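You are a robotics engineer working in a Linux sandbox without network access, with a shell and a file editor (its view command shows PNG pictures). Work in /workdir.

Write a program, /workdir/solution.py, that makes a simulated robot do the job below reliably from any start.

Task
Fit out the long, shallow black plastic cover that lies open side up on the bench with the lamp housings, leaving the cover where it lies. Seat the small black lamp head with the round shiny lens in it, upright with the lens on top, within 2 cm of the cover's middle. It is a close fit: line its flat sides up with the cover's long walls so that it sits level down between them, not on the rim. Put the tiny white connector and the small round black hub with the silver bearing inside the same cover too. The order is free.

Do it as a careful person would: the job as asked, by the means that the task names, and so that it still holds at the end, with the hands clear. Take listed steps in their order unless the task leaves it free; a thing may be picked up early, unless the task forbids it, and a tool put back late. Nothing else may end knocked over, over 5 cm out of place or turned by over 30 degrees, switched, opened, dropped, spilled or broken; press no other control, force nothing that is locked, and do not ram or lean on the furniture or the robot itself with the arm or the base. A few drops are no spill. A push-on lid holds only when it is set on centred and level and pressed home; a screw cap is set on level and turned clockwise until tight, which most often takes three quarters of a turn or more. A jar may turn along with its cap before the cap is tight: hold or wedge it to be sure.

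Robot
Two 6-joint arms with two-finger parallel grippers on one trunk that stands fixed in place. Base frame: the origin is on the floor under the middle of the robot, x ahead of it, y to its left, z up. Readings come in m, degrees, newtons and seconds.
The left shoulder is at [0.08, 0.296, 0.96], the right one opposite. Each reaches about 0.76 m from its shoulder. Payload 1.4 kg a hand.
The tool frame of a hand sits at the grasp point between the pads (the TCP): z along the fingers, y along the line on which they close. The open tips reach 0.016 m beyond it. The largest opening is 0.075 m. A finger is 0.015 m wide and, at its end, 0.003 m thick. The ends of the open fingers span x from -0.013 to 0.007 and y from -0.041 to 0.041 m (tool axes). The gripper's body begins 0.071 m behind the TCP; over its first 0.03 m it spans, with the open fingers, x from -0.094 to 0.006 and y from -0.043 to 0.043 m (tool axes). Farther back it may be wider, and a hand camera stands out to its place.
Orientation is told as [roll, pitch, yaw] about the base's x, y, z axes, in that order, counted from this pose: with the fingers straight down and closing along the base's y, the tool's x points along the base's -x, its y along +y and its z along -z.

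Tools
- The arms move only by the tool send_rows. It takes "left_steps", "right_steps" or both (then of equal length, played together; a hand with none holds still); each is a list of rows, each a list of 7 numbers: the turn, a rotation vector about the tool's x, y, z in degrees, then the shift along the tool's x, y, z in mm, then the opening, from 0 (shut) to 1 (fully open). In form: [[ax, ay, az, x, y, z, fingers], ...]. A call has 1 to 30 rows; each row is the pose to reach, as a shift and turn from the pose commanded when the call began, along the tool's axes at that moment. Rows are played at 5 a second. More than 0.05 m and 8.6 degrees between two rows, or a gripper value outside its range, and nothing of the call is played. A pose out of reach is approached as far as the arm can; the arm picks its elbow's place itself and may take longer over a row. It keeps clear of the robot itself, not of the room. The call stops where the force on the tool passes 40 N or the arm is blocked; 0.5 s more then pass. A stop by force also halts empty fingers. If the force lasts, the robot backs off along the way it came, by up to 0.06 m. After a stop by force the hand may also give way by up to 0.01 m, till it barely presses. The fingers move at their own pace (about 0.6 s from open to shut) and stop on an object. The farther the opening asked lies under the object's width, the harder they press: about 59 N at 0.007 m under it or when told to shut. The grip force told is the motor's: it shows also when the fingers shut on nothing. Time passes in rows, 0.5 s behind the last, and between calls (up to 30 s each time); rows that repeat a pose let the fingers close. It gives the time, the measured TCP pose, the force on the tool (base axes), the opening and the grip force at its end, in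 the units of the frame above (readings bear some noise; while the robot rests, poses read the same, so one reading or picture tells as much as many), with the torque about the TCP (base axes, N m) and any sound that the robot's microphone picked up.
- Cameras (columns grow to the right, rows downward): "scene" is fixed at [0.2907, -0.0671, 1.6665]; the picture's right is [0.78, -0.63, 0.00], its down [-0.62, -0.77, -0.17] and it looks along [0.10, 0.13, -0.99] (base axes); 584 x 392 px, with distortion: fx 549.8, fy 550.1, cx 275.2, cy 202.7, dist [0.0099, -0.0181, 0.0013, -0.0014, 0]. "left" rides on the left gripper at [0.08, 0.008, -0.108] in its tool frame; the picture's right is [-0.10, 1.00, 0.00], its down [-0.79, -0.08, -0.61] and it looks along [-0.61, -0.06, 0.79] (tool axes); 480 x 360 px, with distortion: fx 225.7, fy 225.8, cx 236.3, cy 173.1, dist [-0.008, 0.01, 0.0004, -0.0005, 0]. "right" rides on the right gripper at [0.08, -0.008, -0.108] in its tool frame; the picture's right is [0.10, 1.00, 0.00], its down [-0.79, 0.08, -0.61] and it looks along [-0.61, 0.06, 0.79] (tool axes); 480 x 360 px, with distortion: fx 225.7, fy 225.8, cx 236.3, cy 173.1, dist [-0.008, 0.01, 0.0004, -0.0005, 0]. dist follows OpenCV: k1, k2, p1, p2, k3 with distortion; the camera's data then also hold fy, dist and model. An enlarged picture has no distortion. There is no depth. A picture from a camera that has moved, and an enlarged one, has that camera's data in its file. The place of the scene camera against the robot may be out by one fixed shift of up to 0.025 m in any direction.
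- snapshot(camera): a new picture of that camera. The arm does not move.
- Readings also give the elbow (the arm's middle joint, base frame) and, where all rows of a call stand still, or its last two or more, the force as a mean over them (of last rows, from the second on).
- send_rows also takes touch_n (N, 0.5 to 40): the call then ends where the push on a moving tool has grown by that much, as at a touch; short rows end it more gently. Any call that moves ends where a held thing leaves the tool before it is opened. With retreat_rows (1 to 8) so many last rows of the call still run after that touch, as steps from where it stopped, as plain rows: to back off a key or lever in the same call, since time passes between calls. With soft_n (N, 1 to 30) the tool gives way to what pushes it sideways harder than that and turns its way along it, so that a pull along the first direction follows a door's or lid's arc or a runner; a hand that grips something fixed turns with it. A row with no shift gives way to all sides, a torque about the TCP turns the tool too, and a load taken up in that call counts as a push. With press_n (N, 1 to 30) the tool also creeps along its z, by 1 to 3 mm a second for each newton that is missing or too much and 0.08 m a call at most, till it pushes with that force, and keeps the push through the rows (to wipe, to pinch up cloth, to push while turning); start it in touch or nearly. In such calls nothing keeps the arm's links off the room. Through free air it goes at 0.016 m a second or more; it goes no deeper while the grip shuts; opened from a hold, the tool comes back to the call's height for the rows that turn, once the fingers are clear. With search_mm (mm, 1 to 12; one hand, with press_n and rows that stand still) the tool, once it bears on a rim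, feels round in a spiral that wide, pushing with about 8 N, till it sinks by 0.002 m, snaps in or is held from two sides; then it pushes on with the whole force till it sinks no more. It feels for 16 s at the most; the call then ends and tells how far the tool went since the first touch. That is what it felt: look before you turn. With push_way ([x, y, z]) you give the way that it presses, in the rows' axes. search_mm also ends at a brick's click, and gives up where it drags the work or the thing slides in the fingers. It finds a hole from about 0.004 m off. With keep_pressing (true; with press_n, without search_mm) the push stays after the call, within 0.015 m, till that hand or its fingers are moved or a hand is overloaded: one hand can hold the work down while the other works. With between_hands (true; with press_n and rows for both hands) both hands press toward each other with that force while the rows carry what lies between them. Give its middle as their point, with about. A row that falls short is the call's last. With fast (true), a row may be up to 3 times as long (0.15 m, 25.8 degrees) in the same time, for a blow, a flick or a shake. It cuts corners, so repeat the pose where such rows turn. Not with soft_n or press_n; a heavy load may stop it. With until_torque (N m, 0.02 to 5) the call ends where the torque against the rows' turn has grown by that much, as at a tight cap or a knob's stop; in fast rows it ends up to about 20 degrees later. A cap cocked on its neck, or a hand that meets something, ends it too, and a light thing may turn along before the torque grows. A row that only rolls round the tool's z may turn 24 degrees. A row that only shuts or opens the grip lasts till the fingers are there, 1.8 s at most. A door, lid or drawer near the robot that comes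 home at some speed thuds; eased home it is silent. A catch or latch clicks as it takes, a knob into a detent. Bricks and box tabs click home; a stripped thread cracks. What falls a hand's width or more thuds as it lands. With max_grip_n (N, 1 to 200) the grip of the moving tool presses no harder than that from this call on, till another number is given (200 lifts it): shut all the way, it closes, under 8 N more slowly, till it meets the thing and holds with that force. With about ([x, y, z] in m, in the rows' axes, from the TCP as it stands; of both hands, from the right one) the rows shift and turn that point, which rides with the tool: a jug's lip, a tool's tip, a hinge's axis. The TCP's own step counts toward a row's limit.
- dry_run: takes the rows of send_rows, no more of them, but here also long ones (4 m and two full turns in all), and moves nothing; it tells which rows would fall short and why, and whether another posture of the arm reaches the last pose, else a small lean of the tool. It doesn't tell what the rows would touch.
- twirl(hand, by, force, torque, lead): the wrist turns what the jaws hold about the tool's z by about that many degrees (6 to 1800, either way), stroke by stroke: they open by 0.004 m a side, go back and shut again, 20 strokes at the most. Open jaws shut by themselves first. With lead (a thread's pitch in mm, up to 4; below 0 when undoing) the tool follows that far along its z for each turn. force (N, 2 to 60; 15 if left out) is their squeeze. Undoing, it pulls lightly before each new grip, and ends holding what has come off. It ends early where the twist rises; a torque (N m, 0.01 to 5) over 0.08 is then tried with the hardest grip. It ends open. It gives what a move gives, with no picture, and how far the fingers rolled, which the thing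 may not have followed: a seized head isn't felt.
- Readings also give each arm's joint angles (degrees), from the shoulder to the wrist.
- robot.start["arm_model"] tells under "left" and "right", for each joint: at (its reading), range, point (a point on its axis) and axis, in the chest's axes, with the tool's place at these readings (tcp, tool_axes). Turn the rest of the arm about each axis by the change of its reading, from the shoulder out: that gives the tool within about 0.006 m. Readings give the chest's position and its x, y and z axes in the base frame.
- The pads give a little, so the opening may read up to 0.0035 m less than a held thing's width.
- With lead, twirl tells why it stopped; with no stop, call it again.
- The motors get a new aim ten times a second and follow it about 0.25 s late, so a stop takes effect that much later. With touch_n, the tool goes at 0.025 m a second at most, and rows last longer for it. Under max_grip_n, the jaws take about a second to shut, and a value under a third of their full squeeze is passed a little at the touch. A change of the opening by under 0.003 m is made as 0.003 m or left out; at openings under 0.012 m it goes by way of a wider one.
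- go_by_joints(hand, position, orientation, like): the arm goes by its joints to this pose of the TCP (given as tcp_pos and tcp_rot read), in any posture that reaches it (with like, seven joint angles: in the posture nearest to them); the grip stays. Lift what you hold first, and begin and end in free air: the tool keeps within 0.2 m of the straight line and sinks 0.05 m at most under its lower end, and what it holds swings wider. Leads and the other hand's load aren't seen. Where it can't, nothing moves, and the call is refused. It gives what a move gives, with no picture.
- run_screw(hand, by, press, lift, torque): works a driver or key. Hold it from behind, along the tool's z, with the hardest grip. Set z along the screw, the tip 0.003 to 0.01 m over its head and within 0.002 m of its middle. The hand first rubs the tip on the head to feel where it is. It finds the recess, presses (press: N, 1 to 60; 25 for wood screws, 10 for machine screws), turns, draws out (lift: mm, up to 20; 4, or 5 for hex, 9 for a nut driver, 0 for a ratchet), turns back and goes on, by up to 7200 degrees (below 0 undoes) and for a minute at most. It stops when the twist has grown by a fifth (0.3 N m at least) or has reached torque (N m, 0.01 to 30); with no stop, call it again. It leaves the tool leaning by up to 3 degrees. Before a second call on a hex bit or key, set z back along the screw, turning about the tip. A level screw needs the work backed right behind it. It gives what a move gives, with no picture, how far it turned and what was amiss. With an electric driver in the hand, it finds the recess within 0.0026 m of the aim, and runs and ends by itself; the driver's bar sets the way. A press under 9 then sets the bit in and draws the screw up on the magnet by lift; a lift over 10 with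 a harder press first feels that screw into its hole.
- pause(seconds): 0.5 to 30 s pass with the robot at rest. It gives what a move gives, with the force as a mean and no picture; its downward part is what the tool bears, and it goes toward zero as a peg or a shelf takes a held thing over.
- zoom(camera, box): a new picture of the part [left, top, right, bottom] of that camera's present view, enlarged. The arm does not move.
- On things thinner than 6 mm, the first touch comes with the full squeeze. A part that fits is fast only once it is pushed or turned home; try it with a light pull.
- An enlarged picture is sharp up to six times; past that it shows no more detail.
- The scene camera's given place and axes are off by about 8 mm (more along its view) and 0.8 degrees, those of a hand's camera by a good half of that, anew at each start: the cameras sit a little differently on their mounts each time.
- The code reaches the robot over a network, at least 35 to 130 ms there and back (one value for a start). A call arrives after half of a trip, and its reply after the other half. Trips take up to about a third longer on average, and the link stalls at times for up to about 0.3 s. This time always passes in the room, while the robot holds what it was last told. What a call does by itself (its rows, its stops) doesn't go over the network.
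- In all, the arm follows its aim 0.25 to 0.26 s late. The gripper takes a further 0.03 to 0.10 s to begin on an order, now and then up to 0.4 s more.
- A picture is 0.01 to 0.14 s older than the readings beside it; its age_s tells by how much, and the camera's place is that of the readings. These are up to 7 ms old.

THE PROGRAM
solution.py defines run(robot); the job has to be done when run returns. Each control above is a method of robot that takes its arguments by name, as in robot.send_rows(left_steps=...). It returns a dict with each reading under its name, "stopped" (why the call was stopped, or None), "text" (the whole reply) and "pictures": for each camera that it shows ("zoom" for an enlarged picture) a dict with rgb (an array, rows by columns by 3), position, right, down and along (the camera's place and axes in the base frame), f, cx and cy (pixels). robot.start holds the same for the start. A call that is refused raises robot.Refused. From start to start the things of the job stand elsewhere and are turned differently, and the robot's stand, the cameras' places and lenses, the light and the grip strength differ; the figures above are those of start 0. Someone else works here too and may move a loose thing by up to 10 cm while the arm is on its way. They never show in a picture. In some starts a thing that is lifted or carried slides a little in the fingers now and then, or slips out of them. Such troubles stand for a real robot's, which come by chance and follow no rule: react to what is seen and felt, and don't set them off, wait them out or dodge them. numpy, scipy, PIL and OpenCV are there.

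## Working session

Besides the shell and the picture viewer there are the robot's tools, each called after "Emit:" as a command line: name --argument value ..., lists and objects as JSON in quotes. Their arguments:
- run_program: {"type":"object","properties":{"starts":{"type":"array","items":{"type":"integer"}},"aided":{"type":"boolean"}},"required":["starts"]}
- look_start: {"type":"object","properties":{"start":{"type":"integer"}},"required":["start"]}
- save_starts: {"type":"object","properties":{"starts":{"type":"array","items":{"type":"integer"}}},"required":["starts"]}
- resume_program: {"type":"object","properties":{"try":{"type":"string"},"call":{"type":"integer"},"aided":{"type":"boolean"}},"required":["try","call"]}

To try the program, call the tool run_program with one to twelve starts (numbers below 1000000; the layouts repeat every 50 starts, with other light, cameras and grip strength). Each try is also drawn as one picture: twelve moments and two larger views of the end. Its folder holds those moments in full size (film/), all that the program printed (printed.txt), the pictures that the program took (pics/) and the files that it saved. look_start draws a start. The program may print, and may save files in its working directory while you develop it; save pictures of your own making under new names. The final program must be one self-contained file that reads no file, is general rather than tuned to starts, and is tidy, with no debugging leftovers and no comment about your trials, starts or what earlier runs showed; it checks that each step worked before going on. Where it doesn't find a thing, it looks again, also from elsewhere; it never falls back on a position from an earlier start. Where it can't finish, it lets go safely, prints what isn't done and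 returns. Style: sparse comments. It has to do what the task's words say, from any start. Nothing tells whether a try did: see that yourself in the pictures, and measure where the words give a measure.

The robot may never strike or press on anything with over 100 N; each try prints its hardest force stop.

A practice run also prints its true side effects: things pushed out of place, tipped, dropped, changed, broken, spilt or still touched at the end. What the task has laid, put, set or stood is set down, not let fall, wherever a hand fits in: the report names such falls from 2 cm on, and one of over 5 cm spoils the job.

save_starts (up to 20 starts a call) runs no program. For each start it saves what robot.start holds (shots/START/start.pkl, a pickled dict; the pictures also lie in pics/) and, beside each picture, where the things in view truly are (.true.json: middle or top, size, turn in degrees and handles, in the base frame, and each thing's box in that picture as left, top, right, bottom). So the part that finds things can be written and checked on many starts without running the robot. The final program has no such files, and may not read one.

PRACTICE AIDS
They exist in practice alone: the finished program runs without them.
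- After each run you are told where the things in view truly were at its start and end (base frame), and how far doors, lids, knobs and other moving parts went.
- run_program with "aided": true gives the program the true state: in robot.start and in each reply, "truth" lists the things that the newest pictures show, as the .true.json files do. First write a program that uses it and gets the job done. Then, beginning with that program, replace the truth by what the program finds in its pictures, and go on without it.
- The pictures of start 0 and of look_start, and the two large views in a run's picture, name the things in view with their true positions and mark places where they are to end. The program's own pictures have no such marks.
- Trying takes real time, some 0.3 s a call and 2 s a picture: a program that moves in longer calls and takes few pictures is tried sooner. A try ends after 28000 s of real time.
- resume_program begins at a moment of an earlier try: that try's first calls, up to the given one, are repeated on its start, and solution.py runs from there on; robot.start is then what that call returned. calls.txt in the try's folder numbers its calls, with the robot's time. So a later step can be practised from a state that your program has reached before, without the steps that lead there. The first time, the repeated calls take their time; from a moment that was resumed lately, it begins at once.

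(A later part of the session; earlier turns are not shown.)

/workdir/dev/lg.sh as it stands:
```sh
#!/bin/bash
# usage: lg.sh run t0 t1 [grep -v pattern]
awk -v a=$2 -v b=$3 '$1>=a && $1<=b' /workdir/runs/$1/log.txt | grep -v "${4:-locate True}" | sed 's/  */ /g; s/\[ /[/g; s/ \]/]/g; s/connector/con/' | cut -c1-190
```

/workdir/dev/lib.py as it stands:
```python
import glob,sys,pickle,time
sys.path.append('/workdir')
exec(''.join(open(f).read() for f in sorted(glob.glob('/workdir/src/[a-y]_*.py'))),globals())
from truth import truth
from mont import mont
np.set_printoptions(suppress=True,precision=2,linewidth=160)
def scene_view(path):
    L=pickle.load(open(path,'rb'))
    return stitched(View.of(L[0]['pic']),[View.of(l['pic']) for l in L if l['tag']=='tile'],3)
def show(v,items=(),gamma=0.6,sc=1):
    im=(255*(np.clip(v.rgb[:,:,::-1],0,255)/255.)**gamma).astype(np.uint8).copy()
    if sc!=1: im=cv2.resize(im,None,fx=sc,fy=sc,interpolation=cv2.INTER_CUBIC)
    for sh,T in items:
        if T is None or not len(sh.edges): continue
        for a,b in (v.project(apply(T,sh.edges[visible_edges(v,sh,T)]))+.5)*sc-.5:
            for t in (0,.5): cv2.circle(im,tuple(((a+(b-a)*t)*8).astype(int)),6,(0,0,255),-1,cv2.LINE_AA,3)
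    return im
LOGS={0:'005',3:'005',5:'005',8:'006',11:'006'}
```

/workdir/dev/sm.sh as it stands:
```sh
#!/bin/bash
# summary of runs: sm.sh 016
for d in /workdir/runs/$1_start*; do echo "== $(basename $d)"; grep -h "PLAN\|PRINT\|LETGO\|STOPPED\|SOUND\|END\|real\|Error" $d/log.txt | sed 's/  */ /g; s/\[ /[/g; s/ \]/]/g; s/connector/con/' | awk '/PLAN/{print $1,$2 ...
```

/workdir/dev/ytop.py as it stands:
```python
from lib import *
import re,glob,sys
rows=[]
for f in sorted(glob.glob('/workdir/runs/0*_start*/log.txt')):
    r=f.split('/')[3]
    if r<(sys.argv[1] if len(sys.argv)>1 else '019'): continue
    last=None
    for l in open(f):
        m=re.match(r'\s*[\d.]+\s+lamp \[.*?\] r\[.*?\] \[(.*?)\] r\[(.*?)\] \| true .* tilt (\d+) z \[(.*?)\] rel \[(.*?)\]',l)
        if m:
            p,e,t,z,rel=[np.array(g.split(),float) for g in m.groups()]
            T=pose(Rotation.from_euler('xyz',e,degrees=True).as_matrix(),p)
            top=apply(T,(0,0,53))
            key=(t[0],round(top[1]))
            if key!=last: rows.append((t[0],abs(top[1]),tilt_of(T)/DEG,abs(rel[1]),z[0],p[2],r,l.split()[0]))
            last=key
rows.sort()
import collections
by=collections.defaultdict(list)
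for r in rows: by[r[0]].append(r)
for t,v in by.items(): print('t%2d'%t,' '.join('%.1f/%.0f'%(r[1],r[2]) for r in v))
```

```bash
cd /workdir; dev/sm.sh 028; cd dev; python ytop.py 028
```

```text
== 028_start11
56.6 PLAN con right 2.6 r[0. -5. 27.8] cover [-48.9 14.6 4.6] 0.038
 111.3 LETGO con [-48.8 13.9 6.3] r[0.8 -15. -87.3]  yaw 49.0 tilt 0 z [4. 10.] rel [-49.3 13.6 7.]
120.6 PLAN hub right 1.6 r[0. -35. 68.5] cover [-44. -9. 13.] 0.038
 164.2 LETGO hub [-43.9 -9.6 12.1] r[0.4 0.3 -138.6]  yaw 33.0 tilt 18 z [3. 38.] rel [-44.1 -13.4 20.]
174.0 PLAN lamp right 0.9 r[0. -25. 59.9] cover [8.4 0. 13.] 0.038
 224.2 LETGO lamp [8.5 3.3 13.4] r[-4.3 0. -179.7]  yaw -43.0 tilt 3 z [11. 70.] rel [8.6 3.9 41.]
 233.9 PRINT done
 233.9 END con  yaw 50.0 tilt 0 z [4. 10.] rel [-49.1 13. 7.]
 233.9 END hub  yaw 34.0 tilt 17 z [3. 38.] rel [-43.7 -14.7 20.]
 233.9 END lamp  yaw -43.0 tilt 5 z [10. 71.] rel [8.7 5.4 41.]
 233.9 real 426.58869671821594 calls 218
== 028_start14
58.8 PLAN con right 2.6 r[0. -5. -30.8] cover [-49.2 13.2 5.6] 0.038
 110.9 LETGO con [-49.9 14.9 6.2] r[0.2 24.5 87.4]  yaw -136.0 tilt 0 z [4. 10.] rel [-49.6 19.4 7.]
120.5 PLAN hub right 1.4 r[0. -40. 35.8] cover [-44. -9. 13.] 0.038
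 141.6 PRINT the hub is not where it was
153.3 PLAN hub left 2.2 r[0. -45. -41.4] cover [-44. -9. 13.] 0.038
 203.1 LETGO hub [-45.9 -7.7 13.9] r[0.1 -0.2 -126.]  yaw 33.0 tilt 18 z [3. 38.] rel [-46.5 -13.2 20.]
214.2 PLAN lamp left 0.8 r[0. -35. -95.5] cover [6.4 0. 13.] 0.038
 261.2 LETGO lamp [3.8 2.4 14.5] r[-0.3 4. -91.3]  yaw 46.0 tilt 8 z [9. 72.] rel [3. 5.6 41.]
271.1 PLAN lamp left 1.0 r[9.9 -34.6 -51.] cover [6. 0. 13.] 0.038
 316.2 LETGO lamp [4.1 3.8 14.2] r[-0.3 5.3 -90.6]  yaw 47.0 tilt 4 z [11. 71.] rel [3. 5.6 41.]
 326.2 PRINT done
 326.2 END con  yaw -136.0 tilt 0 z [4. 10.] rel [-48.9 18.7 7.]
 326.2 END hub  yaw 33.0 tilt 18 z [3. 38.] rel [-45.8 -14. 20.]
 326.2 END lamp  yaw 47.0 tilt 4 z [11. 71.] rel [3. 5.6 41.]
 326.2 real 537.3119575977325 calls 317
== 028_start17
55.6 PLAN con right 1.6 r[0. -5. -25.7] cover [-48.9 -14.6 4.6] 0.038
 105.0 LETGO con [-48.7 -14.6 5.2] r[0.2 -14.7 86.1]  yaw 133.0 tilt 0 z [4. 10.] rel [-47.4 -13.1 7.]
114.9 PLAN hub left 2.2 r[-0. -35. -66.7] cover [-44. 9. 13.] 0.038
 164.3 LETGO hub [-43.9 10.4 13.5] r[0.6 -0.6 159.8]  yaw -63.0 tilt 17 z [2. 39.] rel [-40.3 14.9 20.]
175.4 PLAN lamp right 1.0 r[0. -20. 41.5] cover [9. -0. 13.] 0.038
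 221.3 LETGO lamp [7.5 -4.4 12.9] r[5.1 -0.6 -179.5]  yaw 138.0 tilt 6 z [10. 71.] rel [6.8 -6. 41.]
 230.3 PRINT done
 230.3 END con  yaw 133.0 tilt 0 z [4. 10.] rel [-48.2 -13.8 7.]
 230.3 END hub  yaw -63.0 tilt 17 z [2. 39.] rel [-41.8 13.5 20.]
 230.3 END lamp  yaw 138.0 tilt 6 z [10. 71.] rel [6.8 -6. 41.]
 230.3 real 410.52769899368286 calls 215
== 028_start18
61.4 PLAN con right 3.4 r[0. -5. 5.5] cover [-48.7 -15.4 4.1] 0.038
 115.8 LETGO con [-48. -15.2 6.3] r[-0.4 -10.8 80.4]  yaw 94.0 tilt 0 z [4. 10.] rel [-48. -18.9 7.]
125.8 PLAN hub right 0.8 r[0. -25. 75.8] cover [-44. 9. 13.] 0.038
 175.3 LETGO hub [-43.2 7.9 13.6] r[-0.6 0.3 -128.]  yaw -179.0 tilt 17 z [2. 38.] rel [-46.1 13.6 20.]
185.0 PLAN lamp right 0.9 r[0. -25. 111.4] cover [6.9 0. 13.] 0.038
 237.8 LETGO lamp [10.5 3.9 18.3] r[1.1 5.4 -90.2]  yaw 104.0 tilt 8 z [9. 72.] rel [10.9 6.6 41.]
247.0 PLAN lamp right 0.8 r[-8.6 -19.9 18.9] cover [6.4 -0. 13.] 0.038
 285.6 LETGO lamp [7.4 5.2 12.6] r[0.3 4.9 -89.3]  yaw 104.0 tilt 4 z [11. 70.] rel [7.3 4.2 41.]
 294.7 PRINT done
 294.7 END con  yaw 95.0 tilt 0 z [4. 10.] rel [-49.3 -17.8 7.]
 294.7 END hub  yaw -179.0 tilt 17 z [2. 38.] rel [-45.8 14.4 20.]
 294.7 END lamp  yaw 104.0 tilt 4 z [11. 70.] rel [7.3 4.2 41.]
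 294.7 real 513.5595569610596 calls 281
== 028_start19
61.5 PLAN con right 2.3 r[0. -5. -65.8] cover [-48.7 14.6 4.6] 0.038
 113.5 LETGO con [-49.4 16.9 4.8] r[-2.1 13.9 96.7]  yaw -175.0 tilt 0 z [4. 10.] rel [-48.3 16.2 7.]
122.8 PLAN hub right 3.6 r[0. -45. 51.2] cover [-44. -9. 13.] 0.038
 175.8 LETGO hub [-44.4 -9.4 13.5] r[0. -0.3 -120.8]  yaw 175.0 tilt 17 z [4. 37.] rel [-42.8 -13.7 20.]
185.0 PLAN lamp right 2.4 r[-0. -45. 76.9] cover [5.2 -0. 13.] 0.038
 232.9 LETGO lamp [5. 3.3 15.9] r[0.1 4.2 -90.]  yaw -91.0 tilt 4 z [11. 71.] rel [3.9 6.1 41.]
 242.5 PRINT done
 242.5 END con  yaw -175.0 tilt 0 z [4. 10.] rel [-48.3 17.2 7.]
 242.5 END hub  yaw 173.0 tilt 17 z [3. 37.] rel [-43.8 -13.8 20.]
 242.5 END lamp  yaw -91.0 tilt 4 z [11. 71.] rel [3.9 6.1 41.]
 242.5 real 431.5718832015991 calls 232
== 028_start21
61.7 PLAN con right 2.3 r[-0. -5. 62.5] cover [-48.9 13.9 5.1] 0.038
 80.7 PRINT the con is not where it was
89.9 PLAN con right 1.9 r[-0. -5. -67.5] cover [-48.9 13.9 5.1] 0.038
 147.4 LETGO con [-49. 14.8 6.3] r[-1.7 20.7 91.2]  yaw 22.0 tilt 0 z [4. 10.] rel [-48.5 18.6 7.]
157.3 PLAN hub right 2.6 r[0. -50. 69.2] cover [-44. -9. 13.] 0.038
 219.2 LETGO hub [-44.6 -9.7 13.2] r[0.8 -1.2 -143.]  yaw -175.0 tilt 18 z [2. 38.] rel [-44. -14.2 20.]
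229.0 PLAN lamp left 2.5 r[0. -45. -104.] cover [8. 0. 13.] 0.038
 275.1 LETGO lamp [8.2 5.1 13.3] r[0.1 5.3 -90.4]  yaw -159.0 tilt 4 z [11. 71.] rel [8.5 5.3 41.]
 286.2 PRINT done
 286.2 END con  yaw 22.0 tilt 0 z [4. 10.] rel [-48.9 17.7 7.]
 286.2 END hub  yaw -175.0 tilt 18 z [2. 38.] rel [-44. -14.2 20.]
 286.2 END lamp  yaw -159.0 tilt 3 z [11. 70.] rel [8.1 4.4 41.]
 286.2 real 495.36517333984375 calls 258
== 028_start22
59.0 PLAN con left 1.2 r[0. -5. 39.3] cover [-49. 14.6 4.6] 0.038
 119.1 LETGO con [-49.7 14.5 6.1] r[-1.3 -15. -91.4]  yaw 135.0 tilt 0 z [4. 10.] rel [-49. 14.4 7.]
128.8 PLAN hub left 1.4 r[0. -25. -31.3] cover [-44. -9. 13.] 0.038
 181.2 LETGO hub [-44.9 -9.6 15.5] r[-0.3 -0.6 -89.2]  yaw 92.0 tilt 18 z [1. 40.] rel [-47.9 -13.2 20.]
190.8 PLAN lamp right 1.0 r[0. -25. 26.1] cover [6.9 0. 13.] 0.038
 231.1 LETGO lamp [6.6 4. 13.5] r[4.8 0.4 0.6]  yaw 47.0 tilt 7 z [9. 72.] rel [9.4 6. 41.]
240.7 PLAN lamp right 0.7 r[-7.7 -24.5 50.4] cover [6.5 0. 13.] 0.038
 282.2 LETGO lamp [9.1 1.9 15.9] r[4.1 -1.2 0.8]  yaw 47.0 tilt 11 z [8. 73.] rel [8.7 6.8 40.]
291.8 PLAN lamp right 0.6 r[-11.4 -24.1 52.3] cover [6.6 0. 13.] 0.038
 333.6 LETGO lamp [6.8 4.8 13.1] r[5.5 0.2 1.]  yaw 47.0 tilt 4 z [11. 71.] rel [6.5 4.7 41.]
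 343.2 PRINT done
 343.2 END con  yaw 136.0 tilt 0 z [4. 10.] rel [-49. 14.4 7.]
 343.2 END hub  yaw 93.0 tilt 18 z [1. 39.] rel [-47.2 -13.9 20.]
 343.2 END lamp  yaw 47.0 tilt 4 z [11. 71.] rel [6.5 4.7 41.]
 343.2 real 594.1418542861938 calls 352
== 028_start34
61.5 PLAN con right 2.8 r[0. -10. 95.9] cover [-49.1 19.4 4.4] 0.038
 115.7 LETGO con [-49.6 19.9 5.1] r[-0.2 -16. 91.6]  yaw -134.0 tilt 0 z [4. 10.] rel [-49.5 17. 7.]
125.3 PLAN hub left 5.4 r[0. -30. -36.9] cover [-44. -9. 13.] 0.038
 181.4 LETGO hub [-45.5 -9.5 13.2] r[-0.5 0.1 -10.]  yaw 53.0 tilt 26 z [-1. 39.] rel [-44.5 -14.8 19.]
192.6 PLAN lamp right 2.7 r[0. -20. 47.] cover [8.6 0. 13.] 0.038
 240.2 LETGO lamp [9.2 5. 13.7] r[4.2 0.5 -0.1]  yaw 135.0 tilt 5 z [10. 71.] rel [10.6 4.9 41.]
249.9 PLAN lamp right 1.4 r[-7. -20. -43.] cover [9.5 0. 13.] 0.038
 289.0 LETGO lamp [11.6 3.8 14.3] r[4.2 0.3 2.1]  yaw 135.0 tilt 10 z [8. 73.] rel [11.3 7.1 40.]
298.9 PLAN lamp right 1.7 r[-10.7 -25.1 -40.4] cover [9.7 0. 13.] 0.038
 336.6 LETGO lamp [9.1 4. 13.8] r[3.9 0.4 0.5]  yaw 135.0 tilt 8 z [9. 72.] rel [10.6 6.4 40.]
346.2 PLAN lamp right 1.5 r[-9.9 -20.3 -43.] cover [9.5 0. 13.] 0.038
 388.1 LETGO lamp [10.8 3.7 15.4] r[3.2 0.2 0.4]  yaw 136.0 tilt 10 z [8. 73.] rel [12.2 7.6 40.]
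397.7 PLAN lamp right 1.4 r[-11. -24.7 -40.7] cover [9.7 -0. 13.] 0.038
 436.3 LETGO lamp [10.1 4.4 13.1] r[4. -0. 0.1]  yaw 136.0 tilt 8 z [9. 72.] rel [10.7 6.2 40.]
 445.9 PRINT done
 445.9 END con  yaw -133.0 tilt 0 z [4. 10.] rel [-49.2 16.4 7.]
 445.9 END hub  yaw 54.0 tilt 17 z [3. 38.] rel [-45.5 -13.4 20.]
 445.9 END lamp  yaw 136.0 tilt 8 z [9. 72.] rel [10.7 6.2 40.]
 445.9 real 693.3906447887421 calls 462
== 028_start5
59.4 PLAN con right 1.7 r[0. -5. 122.7] cover [-48.9 14.6 4.6] 0.038
 114.7 LETGO con [-49.4 13.7 8.3] r[-0.7 -18.1 -88.]  yaw 156.0 tilt 0 z [4. 10.] rel [-48.6 12.6 7.]
123.7 PLAN hub left 1.1 r[0. -30. 0.] None [340. 60. 750.] 0.038
 171.3 LETGO hub [25.6 285. 0.8] r[-0.3 0.1 -147.9]  yaw 69.0 tilt 0 z [0. 22.]
180.1 PLAN hub right 2.0 r[0. -30. 112.] cover [-44. -9. 13.] 0.038
 232.0 LETGO hub [-43.9 -10. 14.1] r[0. 0.2 72.2]  yaw -76.0 tilt 18 z [1. 40.] rel [-43.5 -14.1 20.]
241.1 PLAN lamp right 2.2 r[0. -45. 58.2] cover [8.9 0. 13.] 0.038
 282.6 LETGO lamp [10.5 4.7 13.9] r[-0.4 5.1 -89.]  yaw 152.0 tilt 4 z [11. 71.] rel [9.7 5.2 41.]
 291.9 PRINT done
 291.9 END con  yaw 156.0 tilt 0 z [4. 10.] rel [-48.6 12.6 7.]
 291.9 END hub  yaw -76.0 tilt 18 z [1. 39.] rel [-43.5 -14.1 20.]
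 291.9 END lamp  yaw 152.0 tilt 4 z [11. 71.] rel [9.7 5.2 41.]
 291.9 real 511.3044331073761 calls 270
== 028_start7
63.3 PLAN con right 1.9 r[0. -5. 115.4] cover [-48.9 15.4 4.1] 0.038
 124.7 LETGO con [-49.3 14.9 5.8] r[0.1 -10.8 -85.1]  yaw 160.0 tilt 0 z [4. 10.] rel [-47.9 15.2 7.]
134.0 PLAN hub left 1.6 r[-0. -40. 25.2] cover [-44. -9. 13.] 0.038
 187.6 LETGO hub [-44.4 -8.6 13.8] r[-1.3 0.8 -130.4]  yaw -51.0 tilt 17 z [2. 39.] rel [-44.6 -13.1 20.]
198.8 PLAN lamp right 1.6 r[0. -35. 46.] cover [7.7 0. 13.] 0.038
 217.9 PRINT the lamp is not where it was
227.8 PLAN lamp right 2.2 r[-0. -35. 44.6] cover [7.8 0. 13.] 0.038
 280.7 LETGO lamp [10. 2.6 13.6] r[5.9 0.5 -0.1]  yaw 155.0 tilt 7 z [10. 72.] rel [12. -2.1 41.]
290.0 PLAN lamp right 1.1 r[-22. -32.7 77.3] cover [7.7 0. 13.] 0.038
 339.8 LETGO lamp [8.7 4.5 14.7] r[4.6 -1.7 0.6]  yaw 155.0 tilt 6 z [11. 75.] rel [12.7 5.9 43.]
 349.1 PRINT done
 349.1 END con  yaw 161.0 tilt 0 z [4. 10.] rel [-48.4 13.8 7.]
 349.1 END hub  yaw -50.0 tilt 17 z [2. 39.] rel [-44.2 -14. 20.]
 349.1 END lamp  yaw 155.0 tilt 6 z [11. 75.] rel [12.7 5.9 43.]
 349.1 real 566.9426603317261 calls 331
== 028_start8
58.1 PLAN con right 2.8 r[-0. -5. -12.8] cover [-48.2 20.7 5.6] 0.038
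 114.6 LETGO con [-49. 20.3 7.7] r[0.1 -24.5 77.6]  yaw 102.0 tilt 0 z [4. 10.] rel [-50.1 15.6 7.]
124.5 PLAN hub right 0.8 r[0. -30. 16.8] cover [-44. -9. 13.] 0.038
 173.0 LETGO hub [-43.8 -9.3 13.4] r[0.3 -0.1 -77.4]  yaw -25.0 tilt 18 z [1. 39.] rel [-44.8 -13.3 20.]
182.4 PLAN lamp right 1.2 r[0. -30. 35.6] cover [7.8 -0. 13.] 0.038
 227.3 LETGO lamp [10.2 -3. 14.] r[-4.4 -0.5 -0.5]  yaw -156.0 tilt 3 z [11. 70.] rel [9.1 -4.1 41.]
 236.4 PRINT done
 236.4 END con  yaw 102.0 tilt 0 z [4. 10.] rel [-49.9 15.7 7.]
 236.4 END hub  yaw -25.0 tilt 17 z [1. 39.] rel [-44.6 -14.1 20.]
 236.4 END lamp  yaw -156.0 tilt 4 z [11. 71.] rel [8.7 -5. 41.]
 236.4 real 425.94016790390015 calls 221
== 028_start9
59.7 PLAN con right 3.4 r[0. -15. 68.1] cover [-49.1 -15.3 3.8] 0.038
 119.7 LETGO con [-48.4 -15.7 4.6] r[0. -9.8 93.7]  yaw 0.0 tilt 0 z [4. 10.] rel [-46.3 -15.4 7.]
129.9 PLAN hub left 2.0 r[0. -35. -62.8] cover [-44. 9. 13.] 0.038
 178.3 LETGO hub [-42.2 10.9 13.8] r[-0. -1.5 122.5]  yaw 85.0 tilt 18 z [4. 37.] rel [-40.8 13.9 21.]
189.2 PLAN lamp right 1.3 r[-0. -35. 83.2] cover [8.2 0. 13.] 0.038
 238.4 LETGO lamp [8.1 -3.9 14.5] r[0.6 4.2 90.3]  yaw -3.0 tilt 6 z [10. 71.] rel [7.4 -6.6 41.]
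247.8 PLAN lamp right 1.6 r[-6.6 -36.3 92.2] cover [8.3 -0. 13.] 0.038
 289.7 LETGO lamp [8.5 -4. 16.6] r[0.8 4.3 89.6]  yaw -5.0 tilt 6 z [10. 72.] rel [6.4 -5.6 41.]
 299.3 PRINT done
 299.3 END con  yaw 0.0 tilt 0 z [4. 10.] rel [-46. -16.2 7.]
 299.3 END hub  yaw 85.0 tilt 17 z [4. 37.] rel [-43. 13. 20.]
 299.3 END lamp  yaw -5.0 tilt 6 z [10. 72.] rel [6.4 -5.6 41.]
 299.3 real 514.5765473842621 calls 297
t 3 7.4/4
t 4 6.2/4 7.4/4 7.6/5 7.7/5 7.8/4 7.9/6
t 5 7.5/5 9.7/7
t 6 8.9/5 9.1/5 10.0/5 11.0/6
t 7 9.7/7
t 8 9.0/8 10.2/8 10.6/9 11.8/8
t10 12.2/10
t11 11.7/10 12.3/10
t18 17.6/18
```

```bash
cd /workdir; dev/lg.sh 028_start7 262 350 "locate\|grip" | cut -c1-220
```

```text
 262.1 move #212 r [501.8 12.1 80.3] r[0. -35. 61.] miss [-0.5 -1.4 -2.4] [-0.2 -0. -0.4] open 55.6 F [-7.1, -3.9, -1.4]
 262.1 fit #64 lamp 0.76 [504.3 14.5 34.] r[0.2 0.9 60.8] moved [-0.2 -0.7 -1.4] | true [503. 38.] yaw 151.0 tilt 0 z [32. 89.]
 262.1 fit #65 lamp 0.76 [504.5 15.2 32.9] r[0.2 0.9 60.8] moved [0. 0. -2.4] | true [503. 38.] yaw 151.0 tilt 0 z [32. 89.]
 264.8 move #215 r [547.4 -51. 80.3] r[-0. -35. 65.1] miss [1.1 -1.3 0.3] [-0.2 -0.1 -0.1] open 55.6 F [-7.3, -1.8, -1.7]
 264.8 fit #66 lamp 0.73 [551. -50.3 36.7] r[0.1 0.6 65.1] moved [-0.3 -0.8 -1.3] | true [549. -26.] yaw 155.0 tilt 1 z [35. 91.] rel [8. -2.9 63.]
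 264.8 fit #67 lamp 0.73 [550.9 -50.5 36.7] r[0.1 0.6 65.1] moved [-0.3 -1. -1.3] | true [549. -26.] yaw 155.0 tilt 1 z [35. 91.] rel [8. -2.9 63.]
 264.8 fit #68 cover 0.48 [544.8 -53.5 0.1] r[0.1 0. 65.] moved [-1.1 0.7 0.1] | true [543. -32.] yaw 65.0 tilt 0 z [0. 22.]
 264.8 fit #69 cover 0.56 [545.9 -48.2 0.4] r[-0. -0.1 68.] moved [-0. 5.9 0.4] | true [543. -32.] yaw 65.0 tilt 0 z [0. 22.]
 264.8 fit #70 lamp 0.73 [551. -50.8 36.4] r[0. 0.7 65.] moved [-0.3 -0.9 -1.3] | true [549. -26.] yaw 155.0 tilt 1 z [35. 91.] rel [8. -2.9 63.]
 264.8 fit #71 lamp 0.74 [550.9 -51. 36.3] r[0. 0.7 65.] moved [-0.3 -1. -1.3] | true [549. -26.] yaw 155.0 tilt 1 z [35. 91.] rel [8. -2.9 63.]
 267.3 move #220 r [550. -46.5 74.2] r[4.9 -34.9 65.1] miss [-1. 0.4 0.1] [-0.2 0.1 0.] open 55.6 F [-12.8, -4.0, -2.6]
 267.3 fit #72 cover 0.53 [546.4 -53.6 0.7] r[0. -0.1 64.9] moved [0.4 0.6 0.7] | true [543. -32.] yaw 65.0 tilt 0 z [0. 22.]
 267.3 fit #73 cover 0.47 [546.8 -49.7 0.5] r[0. -0.1 66.9] moved [0.9 4.4 0.5] | true [543. -32.] yaw 65.0 tilt 0 z [0. 22.]
 267.3 fit #74 lamp 0.67 [547.3 -41.5 29.9] r[3.9 0.2 68.2] moved [-0.3 -0.8 -1.2] | true [548. -18.] yaw 158.0 tilt 4 z [27. 87.] rel [14.8 1.4 57.]
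 267.3 fit #75 lamp 0.69 [547.3 -40.6 28.6] r[3.9 0.2 68.2] moved [-0.3 0.1 -2.5] | true [548. -18.] yaw 158.0 tilt 4 z [27. 87.] rel [14.8 1.4 57.]
 269.1 move #223 r [550.3 -52. 74.2] r[4.9 -34.9 62.1] miss [-2.7 -0.7 -8.9] [-0.2 0.8 0.3] open 55.6 F [5.4, 3.0, -2.6]
 269.1 fit #76 cover 0.60 [546.7 -54.1 0.3] r[-0. -0. 65.] moved [0.8 0. 0.3] | true [543. -32.] yaw 65.0 tilt 0 z [0. 22.]
 269.1 fit #77 cover 0.60 [546.9 -54. 0.1] r[0. -0. 64.9] moved [1. 0.2 0.1] | true [543. -32.] yaw 65.0 tilt 0 z [0. 22.]
 269.1 fit #78 lamp 0.72 [545.6 -48.2 21.1] r[4.7 0.6 65.3] moved [-0.3 -0.7 -1.2] | true [546. -25.] yaw 155.0 tilt 5 z [17. 78.] rel [7.6 0.2 48.]
 269.1 fit #79 lamp 0.73 [545.6 -48.4 20.6] r[4.7 0.6 65.3] moved [-0.3 -0.9 -1.7] | true [546. -25.] yaw 155.0 tilt 5 z [17. 78.] rel [7.6 0.2 48.]
 270.7 move #226 r [550.5 -52.2 74.2] r[4.9 -34.9 62.2] miss [0.3 0.4 -3.] [-0.2 0.4 0.2] open 55.6 F [-0.3, 0.2, -3.1]
 270.7 fit #80 cover 0.52 [546.3 -54. 0.6] r[0. -0.1 65.] moved [0.4 0.2 0.6] | true [543. -32.] yaw 65.0 tilt 0 z [0. 22.]
 270.7 fit #81 cover 0.55 [547.5 -51.1 0.9] r[0. -0.2 64.7] moved [1.5 3. 0.9] | true [543. -32.] yaw 65.0 tilt 0 z [0. 22.]
 270.7 fit #82 lamp 0.71 [549.6 -47. 28.] r[4.4 0.3 65.2] moved [-0.3 -0.7 -1.3] | true [550. -24.] yaw 155.0 tilt 4 z [25. 85.] rel [10.2 -3. 55.]
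 270.7 fit #83 lamp 0.72 [549.6 -47.1 27.9] r[4.4 0.3 65.2] moved [-0.4 -0.8 -1.3] | true [550. -24.] yaw 155.0 tilt 4 z [25. 85.] rel [10.2 -3. 55.]
 272.9 move #229 r [550.6 -52.1 59.2] r[5.3 -34.6 62.2] miss [-0.1 0.3 0.8] [-0.1 0.2 -0.2] open 55.6 F [-0.1, 0.1, 0.3]
 272.9 fit #84 cover 0.62 [545.9 -54.7 0.7] r[0.1 -0.1 65.] moved [0. -0.5 0.7] | true [543. -32.] yaw 65.0 tilt 0 z [0. 22.]
 272.9 fit #85 lamp 0.53 [549.8 -47. 18.] r[4.3 0.5 65.1] moved [0.2 -0.1 -0.2] | true [549. -24.] yaw 155.0 tilt 4 z [14. 75.] rel [9.8 -2.1 44.]
 272.9 fit #86 lamp 0.63 [549.3 -47.7 16.8] r[4.3 0.5 65.1] moved [-0.4 -0.7 -1.4] | true [549. -24.] yaw 155.0 tilt 4 z [14. 75.] rel [9.8 -2.1 44.]
 274.6 trim [-6.4 3. -3.8]
 274.6 fit #87 cover 0.46 [545.2 -53. 0.2] r[0.1 0. 64.6] moved [-0.8 1.1 0.2] | true [542. -32.] yaw 65.0 tilt 0 z [0. 22.]
 274.6 fit #88 cover 0.51 [546.3 -50.7 -1.1] r[-0. 0.1 63.2] moved [0.4 3.4 -1.1] | true [542. -32.] yaw 65.0 tilt 0 z [0. 22.]
 274.6 fit #89 lamp 0.70 [543.6 -47. 16.1] r[5.9 0.5 65.4] moved [-0.1 -0.3 -0.] | true [544. -24.] yaw 155.0 tilt 6 z [11. 73.] rel [8.1 1.6 42.]
 274.6 fit #90 lamp 0.71 [543.3 -47.5 16.4] r[5.9 0.5 65.4] moved [-0.3 -0.7 0.2] | true [544. -24.] yaw 155.0 tilt 6 z [11. 73.] rel [8.1 1.6 42.]
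 276.4 move #235 r [546.3 -45.1 55.] r[7.2 -34.3 61.3] miss [2.1 -1.4 4.7] [0.2 -0.4 -0.2] open 55.6 F [-6.9, -4.3, 0.9]
 276.4 fit #91 cover 0.60 [546.3 -53.3 0.7] r[0.1 -0.1 65.2] moved [0.4 0.8 0.7] | true [542. -32.] yaw 65.0 tilt 0 z [0. 22.]
 276.4 fit #92 cover 0.60 [545.2 -54.7 0.7] r[0. -0.1 65.9] moved [-0.8 -0.6 0.7] | true [542. -32.] yaw 65.0 tilt 0 z [0. 22.]
 276.4 fit #93 lamp 0.65 [547.1 -44.8 14.1] r[5.5 0.2 64.9] moved [-0.1 0.2 -0.2] | true [548. -22.] yaw 155.0 tilt 6 z [11. 73.] rel [11.6 -1.2 42.]
 276.4 fit #94 lamp 0.65 [546.6 -45.1 14.3] r[5.5 0.2 64.9] moved [-0.6 -0.1 0.] | true [548. -22.] yaw 155.0 tilt 6 z [11. 73.] rel [11.6 -1.2 42.]
 276.4 sink short 1.3
 278.1 trim [-4.1 1.3 -1.3]
 278.1 fit #95 cover 0.64 [545.6 -54.6 1.2] r[0. -0.1 65.1] moved [-0.3 -0.5 1.2] | true [542. -32.] yaw 65.0 tilt 0 z [0. 22.]
 278.1 fit #96 lamp 0.66 [547.2 -44.9 13.6] r[5.9 0.5 65.] moved [-0.3 -0.3 0.] | true [548. -22.] yaw 155.0 tilt 6 z [10. 73.] rel [11.6 -1.2 42.]
 278.1 fit #97 lamp 0.65 [547. -44.5 13.4] r[5.9 0.5 65.] moved [-0.6 0.1 -0.2] | true [548. -22.] yaw 155.0 tilt 6 z [10. 73.] rel [11.6 -1.2 42.]
 280.7 jaws 0.0676 0.0675 0.0
 280.7 LETGO lamp [10. 2.6 13.6] r[5.9 0.5 -0.1] | true [549. -22.] yaw 155.0 tilt 7 z [10. 72.] rel [12. -2.1 41.]
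 282.7 move #242 r [537.4 -50.8 126.6] r[7.6 -34.8 61.] miss [4.5 1.8 3.2] [0.7 -0.9 0.1] open 67.5 F [7.3, 3.1, 0.3]
 282.7 fit #98 lamp 0.71 [548.5 -43.5 14.2] r[-16.4 0.3 66.3] moved [1.7 0.8 1.2] | true [539. -17.] yaw 155.0 tilt 18 z [5. 75.] rel [12.3 9.1 40.]
 289.2 move #245 r [272.1 -512.1 270.] r[-0. -25. -45.] miss [1.6 -1.9 2.3] [0.1 -0.5 0.2] open 67.5 F [-1.2, 2.6, -1.3]
 290.0 mosaic #99
 290.0 fit #-1 cover 0.69 [545.5 -53.5 0.] r[0. 0. 65.6] moved [-0.2 1.3 0.] | true [542. -32.] yaw 65.0 tilt 0 z [0. 22.]
 290.0 find cover [0.7, 0.56, 0.23, 0.23, 0.21, 0.2, 0] [545.4 -53.7 0.] r[0. 0. 65.1] | true [542. -32.] yaw 65.0 tilt 0 z [0. 22.]
 290.0 fit #-1 lamp 0.74 [549.5 -42.4 15.8] r[-18.4 0.2 64.9] moved [1.4 -0.3 1.7] | true [539. -17.] yaw 155.0 tilt 18 z [5. 75.] rel [12.3 9.1 40.]
 290.0 fit #-1 hub 0.73 [534.7 -97.5 11.7] r[18.6 -2.8 65.6] moved [-0.7 -0.7 0.6] | true [536. -78.] yaw -51.0 tilt 17 z [2. 39.] rel [-44.2 -14. 20.]
 290.0 fit #-1 con 0.72 [509.7 -92.2 4.] r[-0.1 -18.7 -19.1] moved [-0.8 -0.8 0.7] | true [508. -69.] yaw 160.0 tilt 0 z [4. 10.] rel [-47.9 15.2 7.]
 290.0 survey {'con': True, 'hub': True, 'lamp': False} rise 0.038675405101469607
 290.0 cover [545.5 -53.5 0.] r[0. 0. 65.6] [0. 0. 0.] r[0. 0. 0.] | true [542. -32.] yaw 65.0 tilt 0 z [0. 22.]
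 290.0 lamp [549.5 -42.4 15.8] r[-18.4 0.2 64.9] [11.7 0.9 15.8] r[-18.4 0.2 -0.7] | true [539. -17.] yaw 155.0 tilt 18 z [5. 75.] rel [12.3 9.1 40.]
 290.0 hub [534.7 -97.5 11.7] r[18.6 -2.8 65.6] [-44.6 -8.3 11.7] r[18.6 -2.8 -0.] | true [536. -78.] yaw -51.0 tilt 17 z [2. 39.] rel [-44.2 -14. 20.]
 290.0 con [509.7 -92.2 4.] r[-0.1 -18.7 -19.1] [-50.1 16.6 4.] r[-0.1 -18.7 -84.7] | true [508. -69.] yaw 160.0 tilt 0 z [4. 10.] rel [-47.9 15.2 7.]
 290.0 option lamp cover right 1.1 [7.7 0. 13.]
 290.0 PLAN lamp right cost 1.1 [535.3 -41.2 56.2] r[-22. -32.7 77.3] cover [7.7 0. 13.] height 0.038 via [0.5 -0.]
 298.7 move #257 r [323.5 -156.5 270.] r[0. -25. 28.6] miss [-1.1 1.1 0.2] [0.4 0.3 0.2] open 67.5 F [-2.5, -1.7, -0.7]
 300.5 jaws 0.075 0.0745 0.1
 303.6 move #260 r [498.3 -48.2 153.9] r[-22. -32.7 77.3] miss [-1.9 2.7 3.9] [0.3 -0. 0.3] open 74.5 F [-5.1, -3.0, -1.1]
 303.6 fit #100 lamp 0.76 [546.3 -45.5 16.5] r[-16.2 0.9 65.4] moved [-3.3 -3.1 0.7] | true [539. -17.] yaw 155.0 tilt 18 z [5. 75.] rel [12.3 9.1 40.]
 306.2 move #263 r [522.5 -38.7 100.5] r[-19.4 -32.5 76.3] miss [-1.2 1.7 0.3] [-0.4 -0. 0.1] open 74.5 F [-4.7, -2.5, 0.5]
 306.2 fit #101 lamp 0.80 [548.7 -44.5 15.] r[-17.5 -0.1 65.5] moved [-0.8 -2.1 -0.7] | true [539. -17.] yaw 155.0 tilt 18 z [5. 75.] rel [12.3 9.1 40.]
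 308.5 move #266 r [535. -43.9 55.7] r[-21. -33.3 77.3] miss [-0.2 -0.3 1.1] [0. 0.2 0.] open 74.5 F [-1.0, 0.0, 2.4]
 308.5 fit #102 lamp 0.73 [548.9 -46.3 14.9] r[-18. 0.4 63.5] moved [-0.6 -3.9 -0.9] | true [539. -17.] yaw 155.0 tilt 18 z [5. 75.] rel [12.3 9.1 40.]
 310.3 move #269 r [534.9 -44.7 55.5] r[-21.5 -32.7 75.6] miss [0.3 -0.9 -1.4] [0.5 -0.1 0.1] open 74.5 F [1.4, 0.3, 1.2]
 310.3 fit #103 lamp 0.74 [548.4 -46.1 14.8] r[-17.4 0.5 65.1] moved [-1.1 -3.7 -1.] | true [539. -17.] yaw 155.0 tilt 18 z [5. 75.] rel [12.3 9.1 40.]
 312.0 trim [-1.9 3.1 1.3]
 312.0 fit #104 lamp 0.74 [548.4 -46.2 14.8] r[-17.1 0.5 64.2] moved [-1.2 -3.8 -0.9] | true [539. -17.] yaw 155.0 tilt 18 z [5. 75.] rel [12.3 9.1 40.]
 314.9 jaws 0 0.0556 36.7
 314.9 fit #105 lamp 0.69 [547.5 -45.8 15.1] r[-17.3 -0.6 64.] moved [0. -0.2 0.5] | true [539. -17.] yaw 155.0 tilt 18 z [5. 75.] rel [11.4 8.6 40.]
 314.9 fit #106 lamp 0.71 [548.1 -45.4 15.1] r[-17.3 -0.6 64.] moved [0.7 0.3 0.4] | true [539. -17.] yaw 155.0 tilt 18 z [5. 75.] rel [11.4 8.6 40.]
 316.7 move #278 r [536.1 -43.6 77.5] r[-20.5 -32.7 75.8] miss [-4.2 -3.1 -9.3] [-0.4 1. -0.2] open 55.6 F [-0.5, -0.5, -4.5]
 316.7 fit #107 lamp 0.71 [543.2 -49.1 28.] r[-16.4 1.5 64.1] moved [0.4 0.4 0.5] | true [535. -20.] yaw 156.0 tilt 17 z [17. 88.] rel [7.4 10.1 53.]
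 316.7 fit #108 lamp 0.72 [543.4 -49. 28.] r[-16.4 1.5 64.1] moved [0.5 0.5 0.6] | true [535. -20.] yaw 156.0 tilt 17 z [17. 88.] rel [7.4 10.1 53.]
 318.6 move #281 r [541.8 -44.7 78.7] r[-11.2 -34.3 71.6] miss [-1.4 -0.7 -1.2] [-0.1 0. -0.] open 55.6 F [-5.7, -2.5, -0.4]
 318.6 fit #109 lamp 0.47 [547.8 -43.1 36.3] r[-9.4 0.4 65.5] moved [0.1 -0.3 -0.8] | true [543. -16.] yaw 155.0 tilt 10 z [24. 91.] rel [14.4 4.5 57.]
 318.6 fit #110 lamp 0.66 [548.6 -43.8 31.] r[-9.4 0.4 65.5] moved [0.9 -1. -6.1] | true [543. -16.] yaw 155.0 tilt 10 z [24. 91.] rel [14.4 4.5 57.]
 320.4 move #284 r [547.3 -49.1 85.5] r[0. -35. 65.6] miss [-0.1 -1.1 -1.8] [-0.3 0.2 -0.1] open 55.6 F [-2.3, -1.0, -1.0]
 320.4 fit #111 lamp 0.65 [549.2 -47.1 35.] r[-0. 0.4 65.5] moved [0.2 0.4 0.3] | true [548. -21.] yaw 155.0 tilt 3 z [32. 91.] rel [12. -2.1 62.]
 320.4 fit #112 lamp 0.69 [549.8 -45.5 34.5] r[-0. 0.4 65.5] moved [0.7 2. -0.2] | true [548. -21.] yaw 155.0 tilt 3 z [32. 91.] rel [12. -2.1 62.]
 320.4 fit #113 cover 0.42 [545.1 -53.3 1.] r[0. -0.2 66.1] moved [-0.4 0.2 1.] | true [541. -31.] yaw 65.0 tilt 0 z [0. 22.]
 320.4 fit #114 cover 0.50 [544.1 -48.7 0.1] r[-0. -0. 68.5] moved [-1.4 4.8 0.1] | true [541. -31.] yaw 65.0 tilt 0 z [0. 22.]
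 320.4 fit #115 lamp 0.65 [549.6 -47.1 34.8] r[0. 0.5 65.4] moved [0.3 0.7 0.2] | true [548. -21.] yaw 155.0 tilt 3 z [32. 91.] rel [12. -2.1 62.]
 320.4 fit #116 lamp 0.69 [550. -45.6 34.3] r[0. 0.5 65.4] moved [0.8 2.2 -0.3] | true [548. -21.] yaw 155.0 tilt 3 z [32. 91.] rel [12. -2.1 62.]
 322.7 move #289 r [548.8 -45.6 79.4] r[4.9 -34.9 65.6] miss [-0.6 -0.4 -0.9] [-0.2 -0.2 -0.] open 55.6 F [-11.2, -4.1, -1.0]
 322.7 fit #117 cover 0.51 [545. -53.8 -0.4] r[-0. 0.1 65.2] moved [-0.4 -0.4 -0.4] | true [541. -31.] yaw 65.0 tilt 0 z [0. 22.]
 322.7 fit #118 cover 0.53 [543.5 -56.4 0.2] r[0. 0.1 64.9] moved [-2. -3. 0.2] | true [541. -31.] yaw 65.0 tilt 0 z [0. 22.]
 322.7 fit #119 lamp 0.69 [546.9 -41.2 31.] r[3.9 0.1 68.5] moved [0.1 0.4 -0.1] | true [547. -16.] yaw 158.0 tilt 5 z [27. 89.] rel [16.1 0.9 58.]
 322.7 fit #120 lamp 0.69 [546.9 -40.9 30.7] r[3.9 0.1 68.5] moved [0.1 0.7 -0.4] | true [547. -16.] yaw 158.0 tilt 5 z [27. 89.] rel [16.1 0.9 58.]
 324.4 move #292 r [550. -50.5 79.4] r[4.9 -34.9 62.5] miss [-2.1 -0.3 -6.4] [-0.4 0.8 0.3] open 55.6 F [5.7, 2.7, -2.0]
 324.4 fit #121 cover 0.51 [545.6 -52.3 0.5] r[0. -0.1 66.2] moved [0.1 1.1 0.5] | true [541. -31.] yaw 65.0 tilt 0 z [0. 22.]
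 324.4 fit #122 cover 0.43 [543.4 -53.9 -0.6] r[-0. 0.1 63.8] moved [-2.1 -0.5 -0.6] | true [541. -31.] yaw 65.0 tilt 0 z [0. 22.]
 324.4 fit #123 lamp 0.70 [544.8 -47.7 23.5] r[4.5 0.8 65.5] moved [-0. 0.1 -0.3] | true [546. -22.] yaw 155.0 tilt 5 z [20. 82.] rel [10.3 -0.7 51.]
 324.4 fit #124 lamp 0.70 [544.8 -47.5 23.4] r[4.5 0.8 65.5] moved [0. 0.3 -0.3] | true [546. -22.] yaw 155.0 tilt 5 z [20. 82.] rel [10.3 -0.7 51.]
 326.1 move #295 r [550.4 -49.7 79.4] r[4.9 -34.9 63.3] miss [1.1 -0.2 0.7] [0.1 -0. -0.3] open 55.6 F [-1.2, -0.5, -3.0]
 326.1 fit #125 cover 0.49 [544.8 -52.3 1.3] r[0.2 -0.2 66.1] moved [-0.7 1.1 1.3] | true [541. -31.] yaw 65.0 tilt 0 z [0. 22.]
 326.1 fit #126 cover 0.52 [545.5 -46.2 0.1] r[0. 0. 68.3] moved [0. 7.3 0.1] | true [541. -31.] yaw 65.0 tilt 0 z [0. 22.]
 326.1 fit #127 lamp 0.66 [550.9 -45.2 32.4] r[4. -0. 65.8] moved [0.3 0.9 0.3] | true [551. -20.] yaw 156.0 tilt 5 z [29. 92.] rel [14.2 -4.4 60.]
 326.1 fit #128 lamp 0.70 [551.3 -44. 32.] r[4. -0. 65.8] moved [0.6 2. -0.2] | true [551. -20.] yaw 156.0 tilt 5 z [29. 92.] rel [14.2 -4.4 60.]
 327.9 trim [-2.3 0. -0.2]
 327.9 fit #129 cover 0.54 [544.7 -53.6 0.2] r[0. -0. 65.6] moved [-0.7 -0.1 0.2] | true [541. -31.] yaw 65.0 tilt 0 z [0. 22.]
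 327.9 fit #130 cover 0.54 [544.7 -53.8 0.2] r[-0. -0. 65.6] moved [-0.8 -0.3 0.2] | true [541. -31.] yaw 65.0 tilt 0 z [0. 22.]
 327.9 fit #131 lamp 0.65 [550.4 -45. 33.8] r[4. -0.1 65.9] moved [0.3 0.9 0.3] | true [550. -21.] yaw 156.0 tilt 5 z [29. 92.] rel [12.9 -3.9 61.]
 327.9 fit #132 lamp 0.69 [550.7 -44. 33.4] r[4. -0.1 65.9] moved [0.7 2. -0.1] | true [550. -21.] yaw 156.0 tilt 5 z [29. 92.] rel [12.9 -3.9 61.]
 330.2 move #301 r [549.9 -50.7 64.4] r[4.9 -35. 63.1] miss [-0.7 -0.2 -0.2] [0.1 0.1 0.2] open 55.6 F [-0.3, 0.4, 0.7]
 330.2 fit #133 cover 0.65 [544.6 -53.3 0.8] r[0. -0.2 65.9] moved [-0.9 0.2 0.8] | true [541. -31.] yaw 65.0 tilt 0 z [0. 22.]
 330.2 fit #134 lamp 0.66 [547.8 -46.9 16.6] r[4.1 0. 66.] moved [-0.1 0.4 0.1] | true [548. -22.] yaw 156.0 tilt 5 z [13. 76.] rel [11.1 -2.5 44.]
 330.2 fit #135 lamp 0.68 [548.6 -45.7 16.1] r[4.1 0. 66.] moved [0.7 1.7 -0.3] | true [548. -22.] yaw 156.0 tilt 5 z [13. 76.] rel [11.1 -2.5 44.]
 331.9 trim [-6.2 3.5 -3.5]
 331.9 fit #136 cover 0.58 [544.4 -54.3 0.8] r[0. 0. 65.7] moved [-1.1 -0.9 0.8] | true [541. -31.] yaw 65.0 tilt 0 z [0. 22.]
 331.9 fit #137 cover 0.59 [544.4 -54.3 1.] r[0.1 -0.1 65.7] moved [-1.1 -0.9 1.] | true [541. -31.] yaw 65.0 tilt 0 z [0. 22.]
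 331.9 fit #138 lamp 0.69 [544.4 -44.1 15.9] r[5.1 -0.6 66.6] moved [0.1 0.2 -0.2] | true [545. -20.] yaw 157.0 tilt 6 z [12. 76.] rel [11.7 1. 44.]
 331.9 fit #139 lamp 0.69 [544.4 -43.9 15.6] r[5.1 -0.6 66.6] moved [0.1 0.4 -0.4] | true [545. -20.] yaw 157.0 tilt 6 z [12. 76.] rel [11.7 1. 44.]
 333.8 move #307 r [543.9 -49.1 58.8] r[6.3 -35.5 63.] miss [2.1 2.1 5.1] [0.5 -0.4 0.2] open 55.6 F [7.3, 2.7, -0.9]
 333.8 fit #140 cover 0.63 [544.5 -53.6 1.] r[0. -0.1 65.4] moved [-1. -0.1 1.] | true [541. -31.] yaw 65.0 tilt 0 z [0. 22.]
 333.8 fit #141 lamp 0.69 [544.4 -43.7 15.5] r[4.9 -1.1 66.7] moved [0. 0.2 -0.2] | true [545. -19.] yaw 157.0 tilt 6 z [12. 76.] rel [12.6 1.4 44.]
 333.8 fit #142 lamp 0.71 [545. -42. 15.7] r[4.9 -1.1 66.7] moved [0.7 1.9 -0.1] | true [545. -19.] yaw 157.0 tilt 6 z [12. 76.] rel [12.6 1.4 44.]
 335.6 move #310 r [543.7 -48.9 56.3] r[6.1 -35.9 63.2] miss [3. 0.7 6.3] [0.4 -0.5 -0.1] open 55.6 F [5.8, 2.9, -0.9]
 335.6 fit #143 cover 0.60 [544.6 -53.2 1.2] r[0.3 -0.2 65.5] moved [-0.8 0.2 1.2] | true [541. -31.] yaw 65.0 tilt 0 z [0. 22.]
 335.6 fit #144 cover 0.60 [544.6 -53.2 1.1] r[0.1 -0.2 65.6] moved [-0.9 0.3 1.1] | true [541. -31.] yaw 65.0 tilt 0 z [0. 22.]
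 335.6 fit #145 lamp 0.69 [545. -43.3 15.2] r[4.5 -1.5 66.6] moved [0. 0. -0.] | true [545. -18.] yaw 157.0 tilt 7 z [11. 76.] rel [13.5 1.9 44.]
 335.6 fit #146 lamp 0.70 [545.7 -41.5 15.2] r[4.5 -1.5 66.6] moved [0.7 1.9 -0.] | true [545. -18.] yaw 157.0 tilt 7 z [11. 76.] rel [13.5 1.9 44.]
 335.6 sink short 2.2
 337.3 trim [-3.1 -0.4 -2.2]
 337.3 fit #147 cover 0.59 [545.1 -52.7 1.5] r[0.1 -0.1 66.] moved [-0.4 0.8 1.5] | true [541. -31.] yaw 65.0 tilt 0 z [0. 22.]
 337.3 fit #148 cover 0.58 [545. -52.8 1.3] r[0.1 -0.2 65.7] moved [-0.5 0.6 1.3] | true [541. -31.] yaw 65.0 tilt 0 z [0. 22.]
 337.3 fit #149 lamp 0.68 [544.8 -43.4 14.5] r[4.6 -1.7 66.5] moved [-0. 0.1 -0.2] | true [545. -19.] yaw 157.0 tilt 7 z [11. 76.] rel [12.6 1.4 44.]
 337.3 fit #150 lamp 0.70 [545.1 -41.6 14.8] r[4.6 -1.7 66.5] moved [0.4 1.9 0.1] | true [545. -19.] yaw 157.0 tilt 7 z [11. 76.] rel [12.6 1.4 44.]
 339.8 jaws 0.0676 0.0675 0.0
 339.8 LETGO lamp [8.7 4.5 14.7] r[4.6 -1.7 0.6] | true [541. -17.] yaw 155.0 tilt 6 z [11. 75.] rel [12.7 5.9 43.]
 341.8 move #317 r [533.7 -55.1 132.3] r[6. -36.3 63.2] miss [3.8 2.9 5.3] [1.1 -0.8 0.1] open 67.5 F [1.1, 0.9, -1.1]
 341.8 fit #151 lamp 0.78 [544.2 -43.1 15.8] r[-3.6 -0.8 65.5] moved [-1.6 0.9 2.8] | true [541. -17.] yaw 155.0 tilt 6 z [11. 75.] rel [12.7 5.9 43.]
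 348.2 move #320 r [272.1 -512.1 270.] r[-0. -25. -45.] miss [0.2 1.4 0.8] [0.1 -0.3 0.2] open 67.5 F [-1.4, 2.4, -2.6]
 349.1 mosaic #152
 349.1 fit #-1 cover 0.68 [544.3 -52.9 0.] r[0. 0. 66.1] moved [-1.1 0.3 0.] | true [541. -31.] yaw 65.0 tilt 0 z [0. 22.]
 349.1 find cover [0.66, 0.56, 0.42, 0.4, 0.24, 0.23, 0] [544. -53. 0.] r[0. 0. 65.7] | true [541. -31.] yaw 65.0 tilt 0 z [0. 22.]
 349.1 fit #-1 lamp 0.66 [544.8 -40.8 17.1] r[-4.9 0.1 65.] moved [1.8 2. 1.6] | true [541. -17.] yaw 155.0 tilt 6 z [11. 75.] rel [12.7 5.9 43.]
 349.1 find lamp [0.66, 0.64, 0.63, 0.3, 0.3, 0.3, 0.29] [548.6 -42.5 15.1] r[-0. -8.9 -23.8] | true [541. -17.] yaw 155.0 tilt 6 z [11. 75.] rel [12.7 5.9 43.]
 349.1 fit #-1 hub 0.72 [534.2 -96.7 12.3] r[17.8 -3.4 65.8] moved [0.5 0.5 0.6] | true [535. -77.] yaw -50.0 tilt 17 z [2. 39.] rel [-44.2 -14. 20.]
 349.1 fit #-1 con 0.71 [509.2 -92.1 4.4] r[-0.6 -20.4 -17.4] moved [0.4 -0.2 0.4] | true [508. -69.] yaw 161.0 tilt 0 z [4. 10.] rel [-48.4 13.8 7.]
 349.1 survey {'con': True, 'hub': True, 'lamp': True} rise 0.038675405101469607
 349.1 cover [544.3 -52.9 0.] r[0. 0. 66.1] [0. 0. 0.] r[0. 0. 0.] | true [541. -31.] yaw 65.0 tilt 0 z [0. 22.]
 349.1 lamp [544.8 -40.8 17.1] r[-4.9 0.1 65.] [11.3 4.4 17.1] r[-4.9 0.1 -1.] | true [541. -17.] yaw 155.0 tilt 6 z [11. 75.] rel [12.7 5.9 43.]
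 349.1 hub [534.2 -96.7 12.3] r[17.8 -3.4 65.8] [-44.1 -8.6 12.3] r[17.8 -3.4 -0.3] | true [535. -77.] yaw -50.0 tilt 17 z [2. 39.] rel [-44.2 -14. 20.]
 349.1 con [509.2 -92.1 4.4] r[-0.6 -20.4 -17.4] [-50.1 16.2 4.4] r[-0.6 -20.4 -83.5] | true [508. -69.] yaw 161.0 tilt 0 z [4. 10.] rel [-48.4 13.8 7.]
 349.1 PRINT done
 349.1 END cover | true [541. -31.] yaw 65.0 tilt 0 z [0. 22.]
 349.1 END con | true [508. -69.] yaw 161.0 tilt 0 z [4. 10.] rel [-48.4 13.8 7.]
 349.1 END hub | true [535. -77.] yaw -50.0 tilt 17 z [2. 39.] rel [-44.2 -14. 20.]
 349.1 END lamp | true [541. -17.] yaw 155.0 tilt 6 z [11. 75.] rel [12.7 5.9 43.]
 349.1 real 566.9426603317261 calls 331
```

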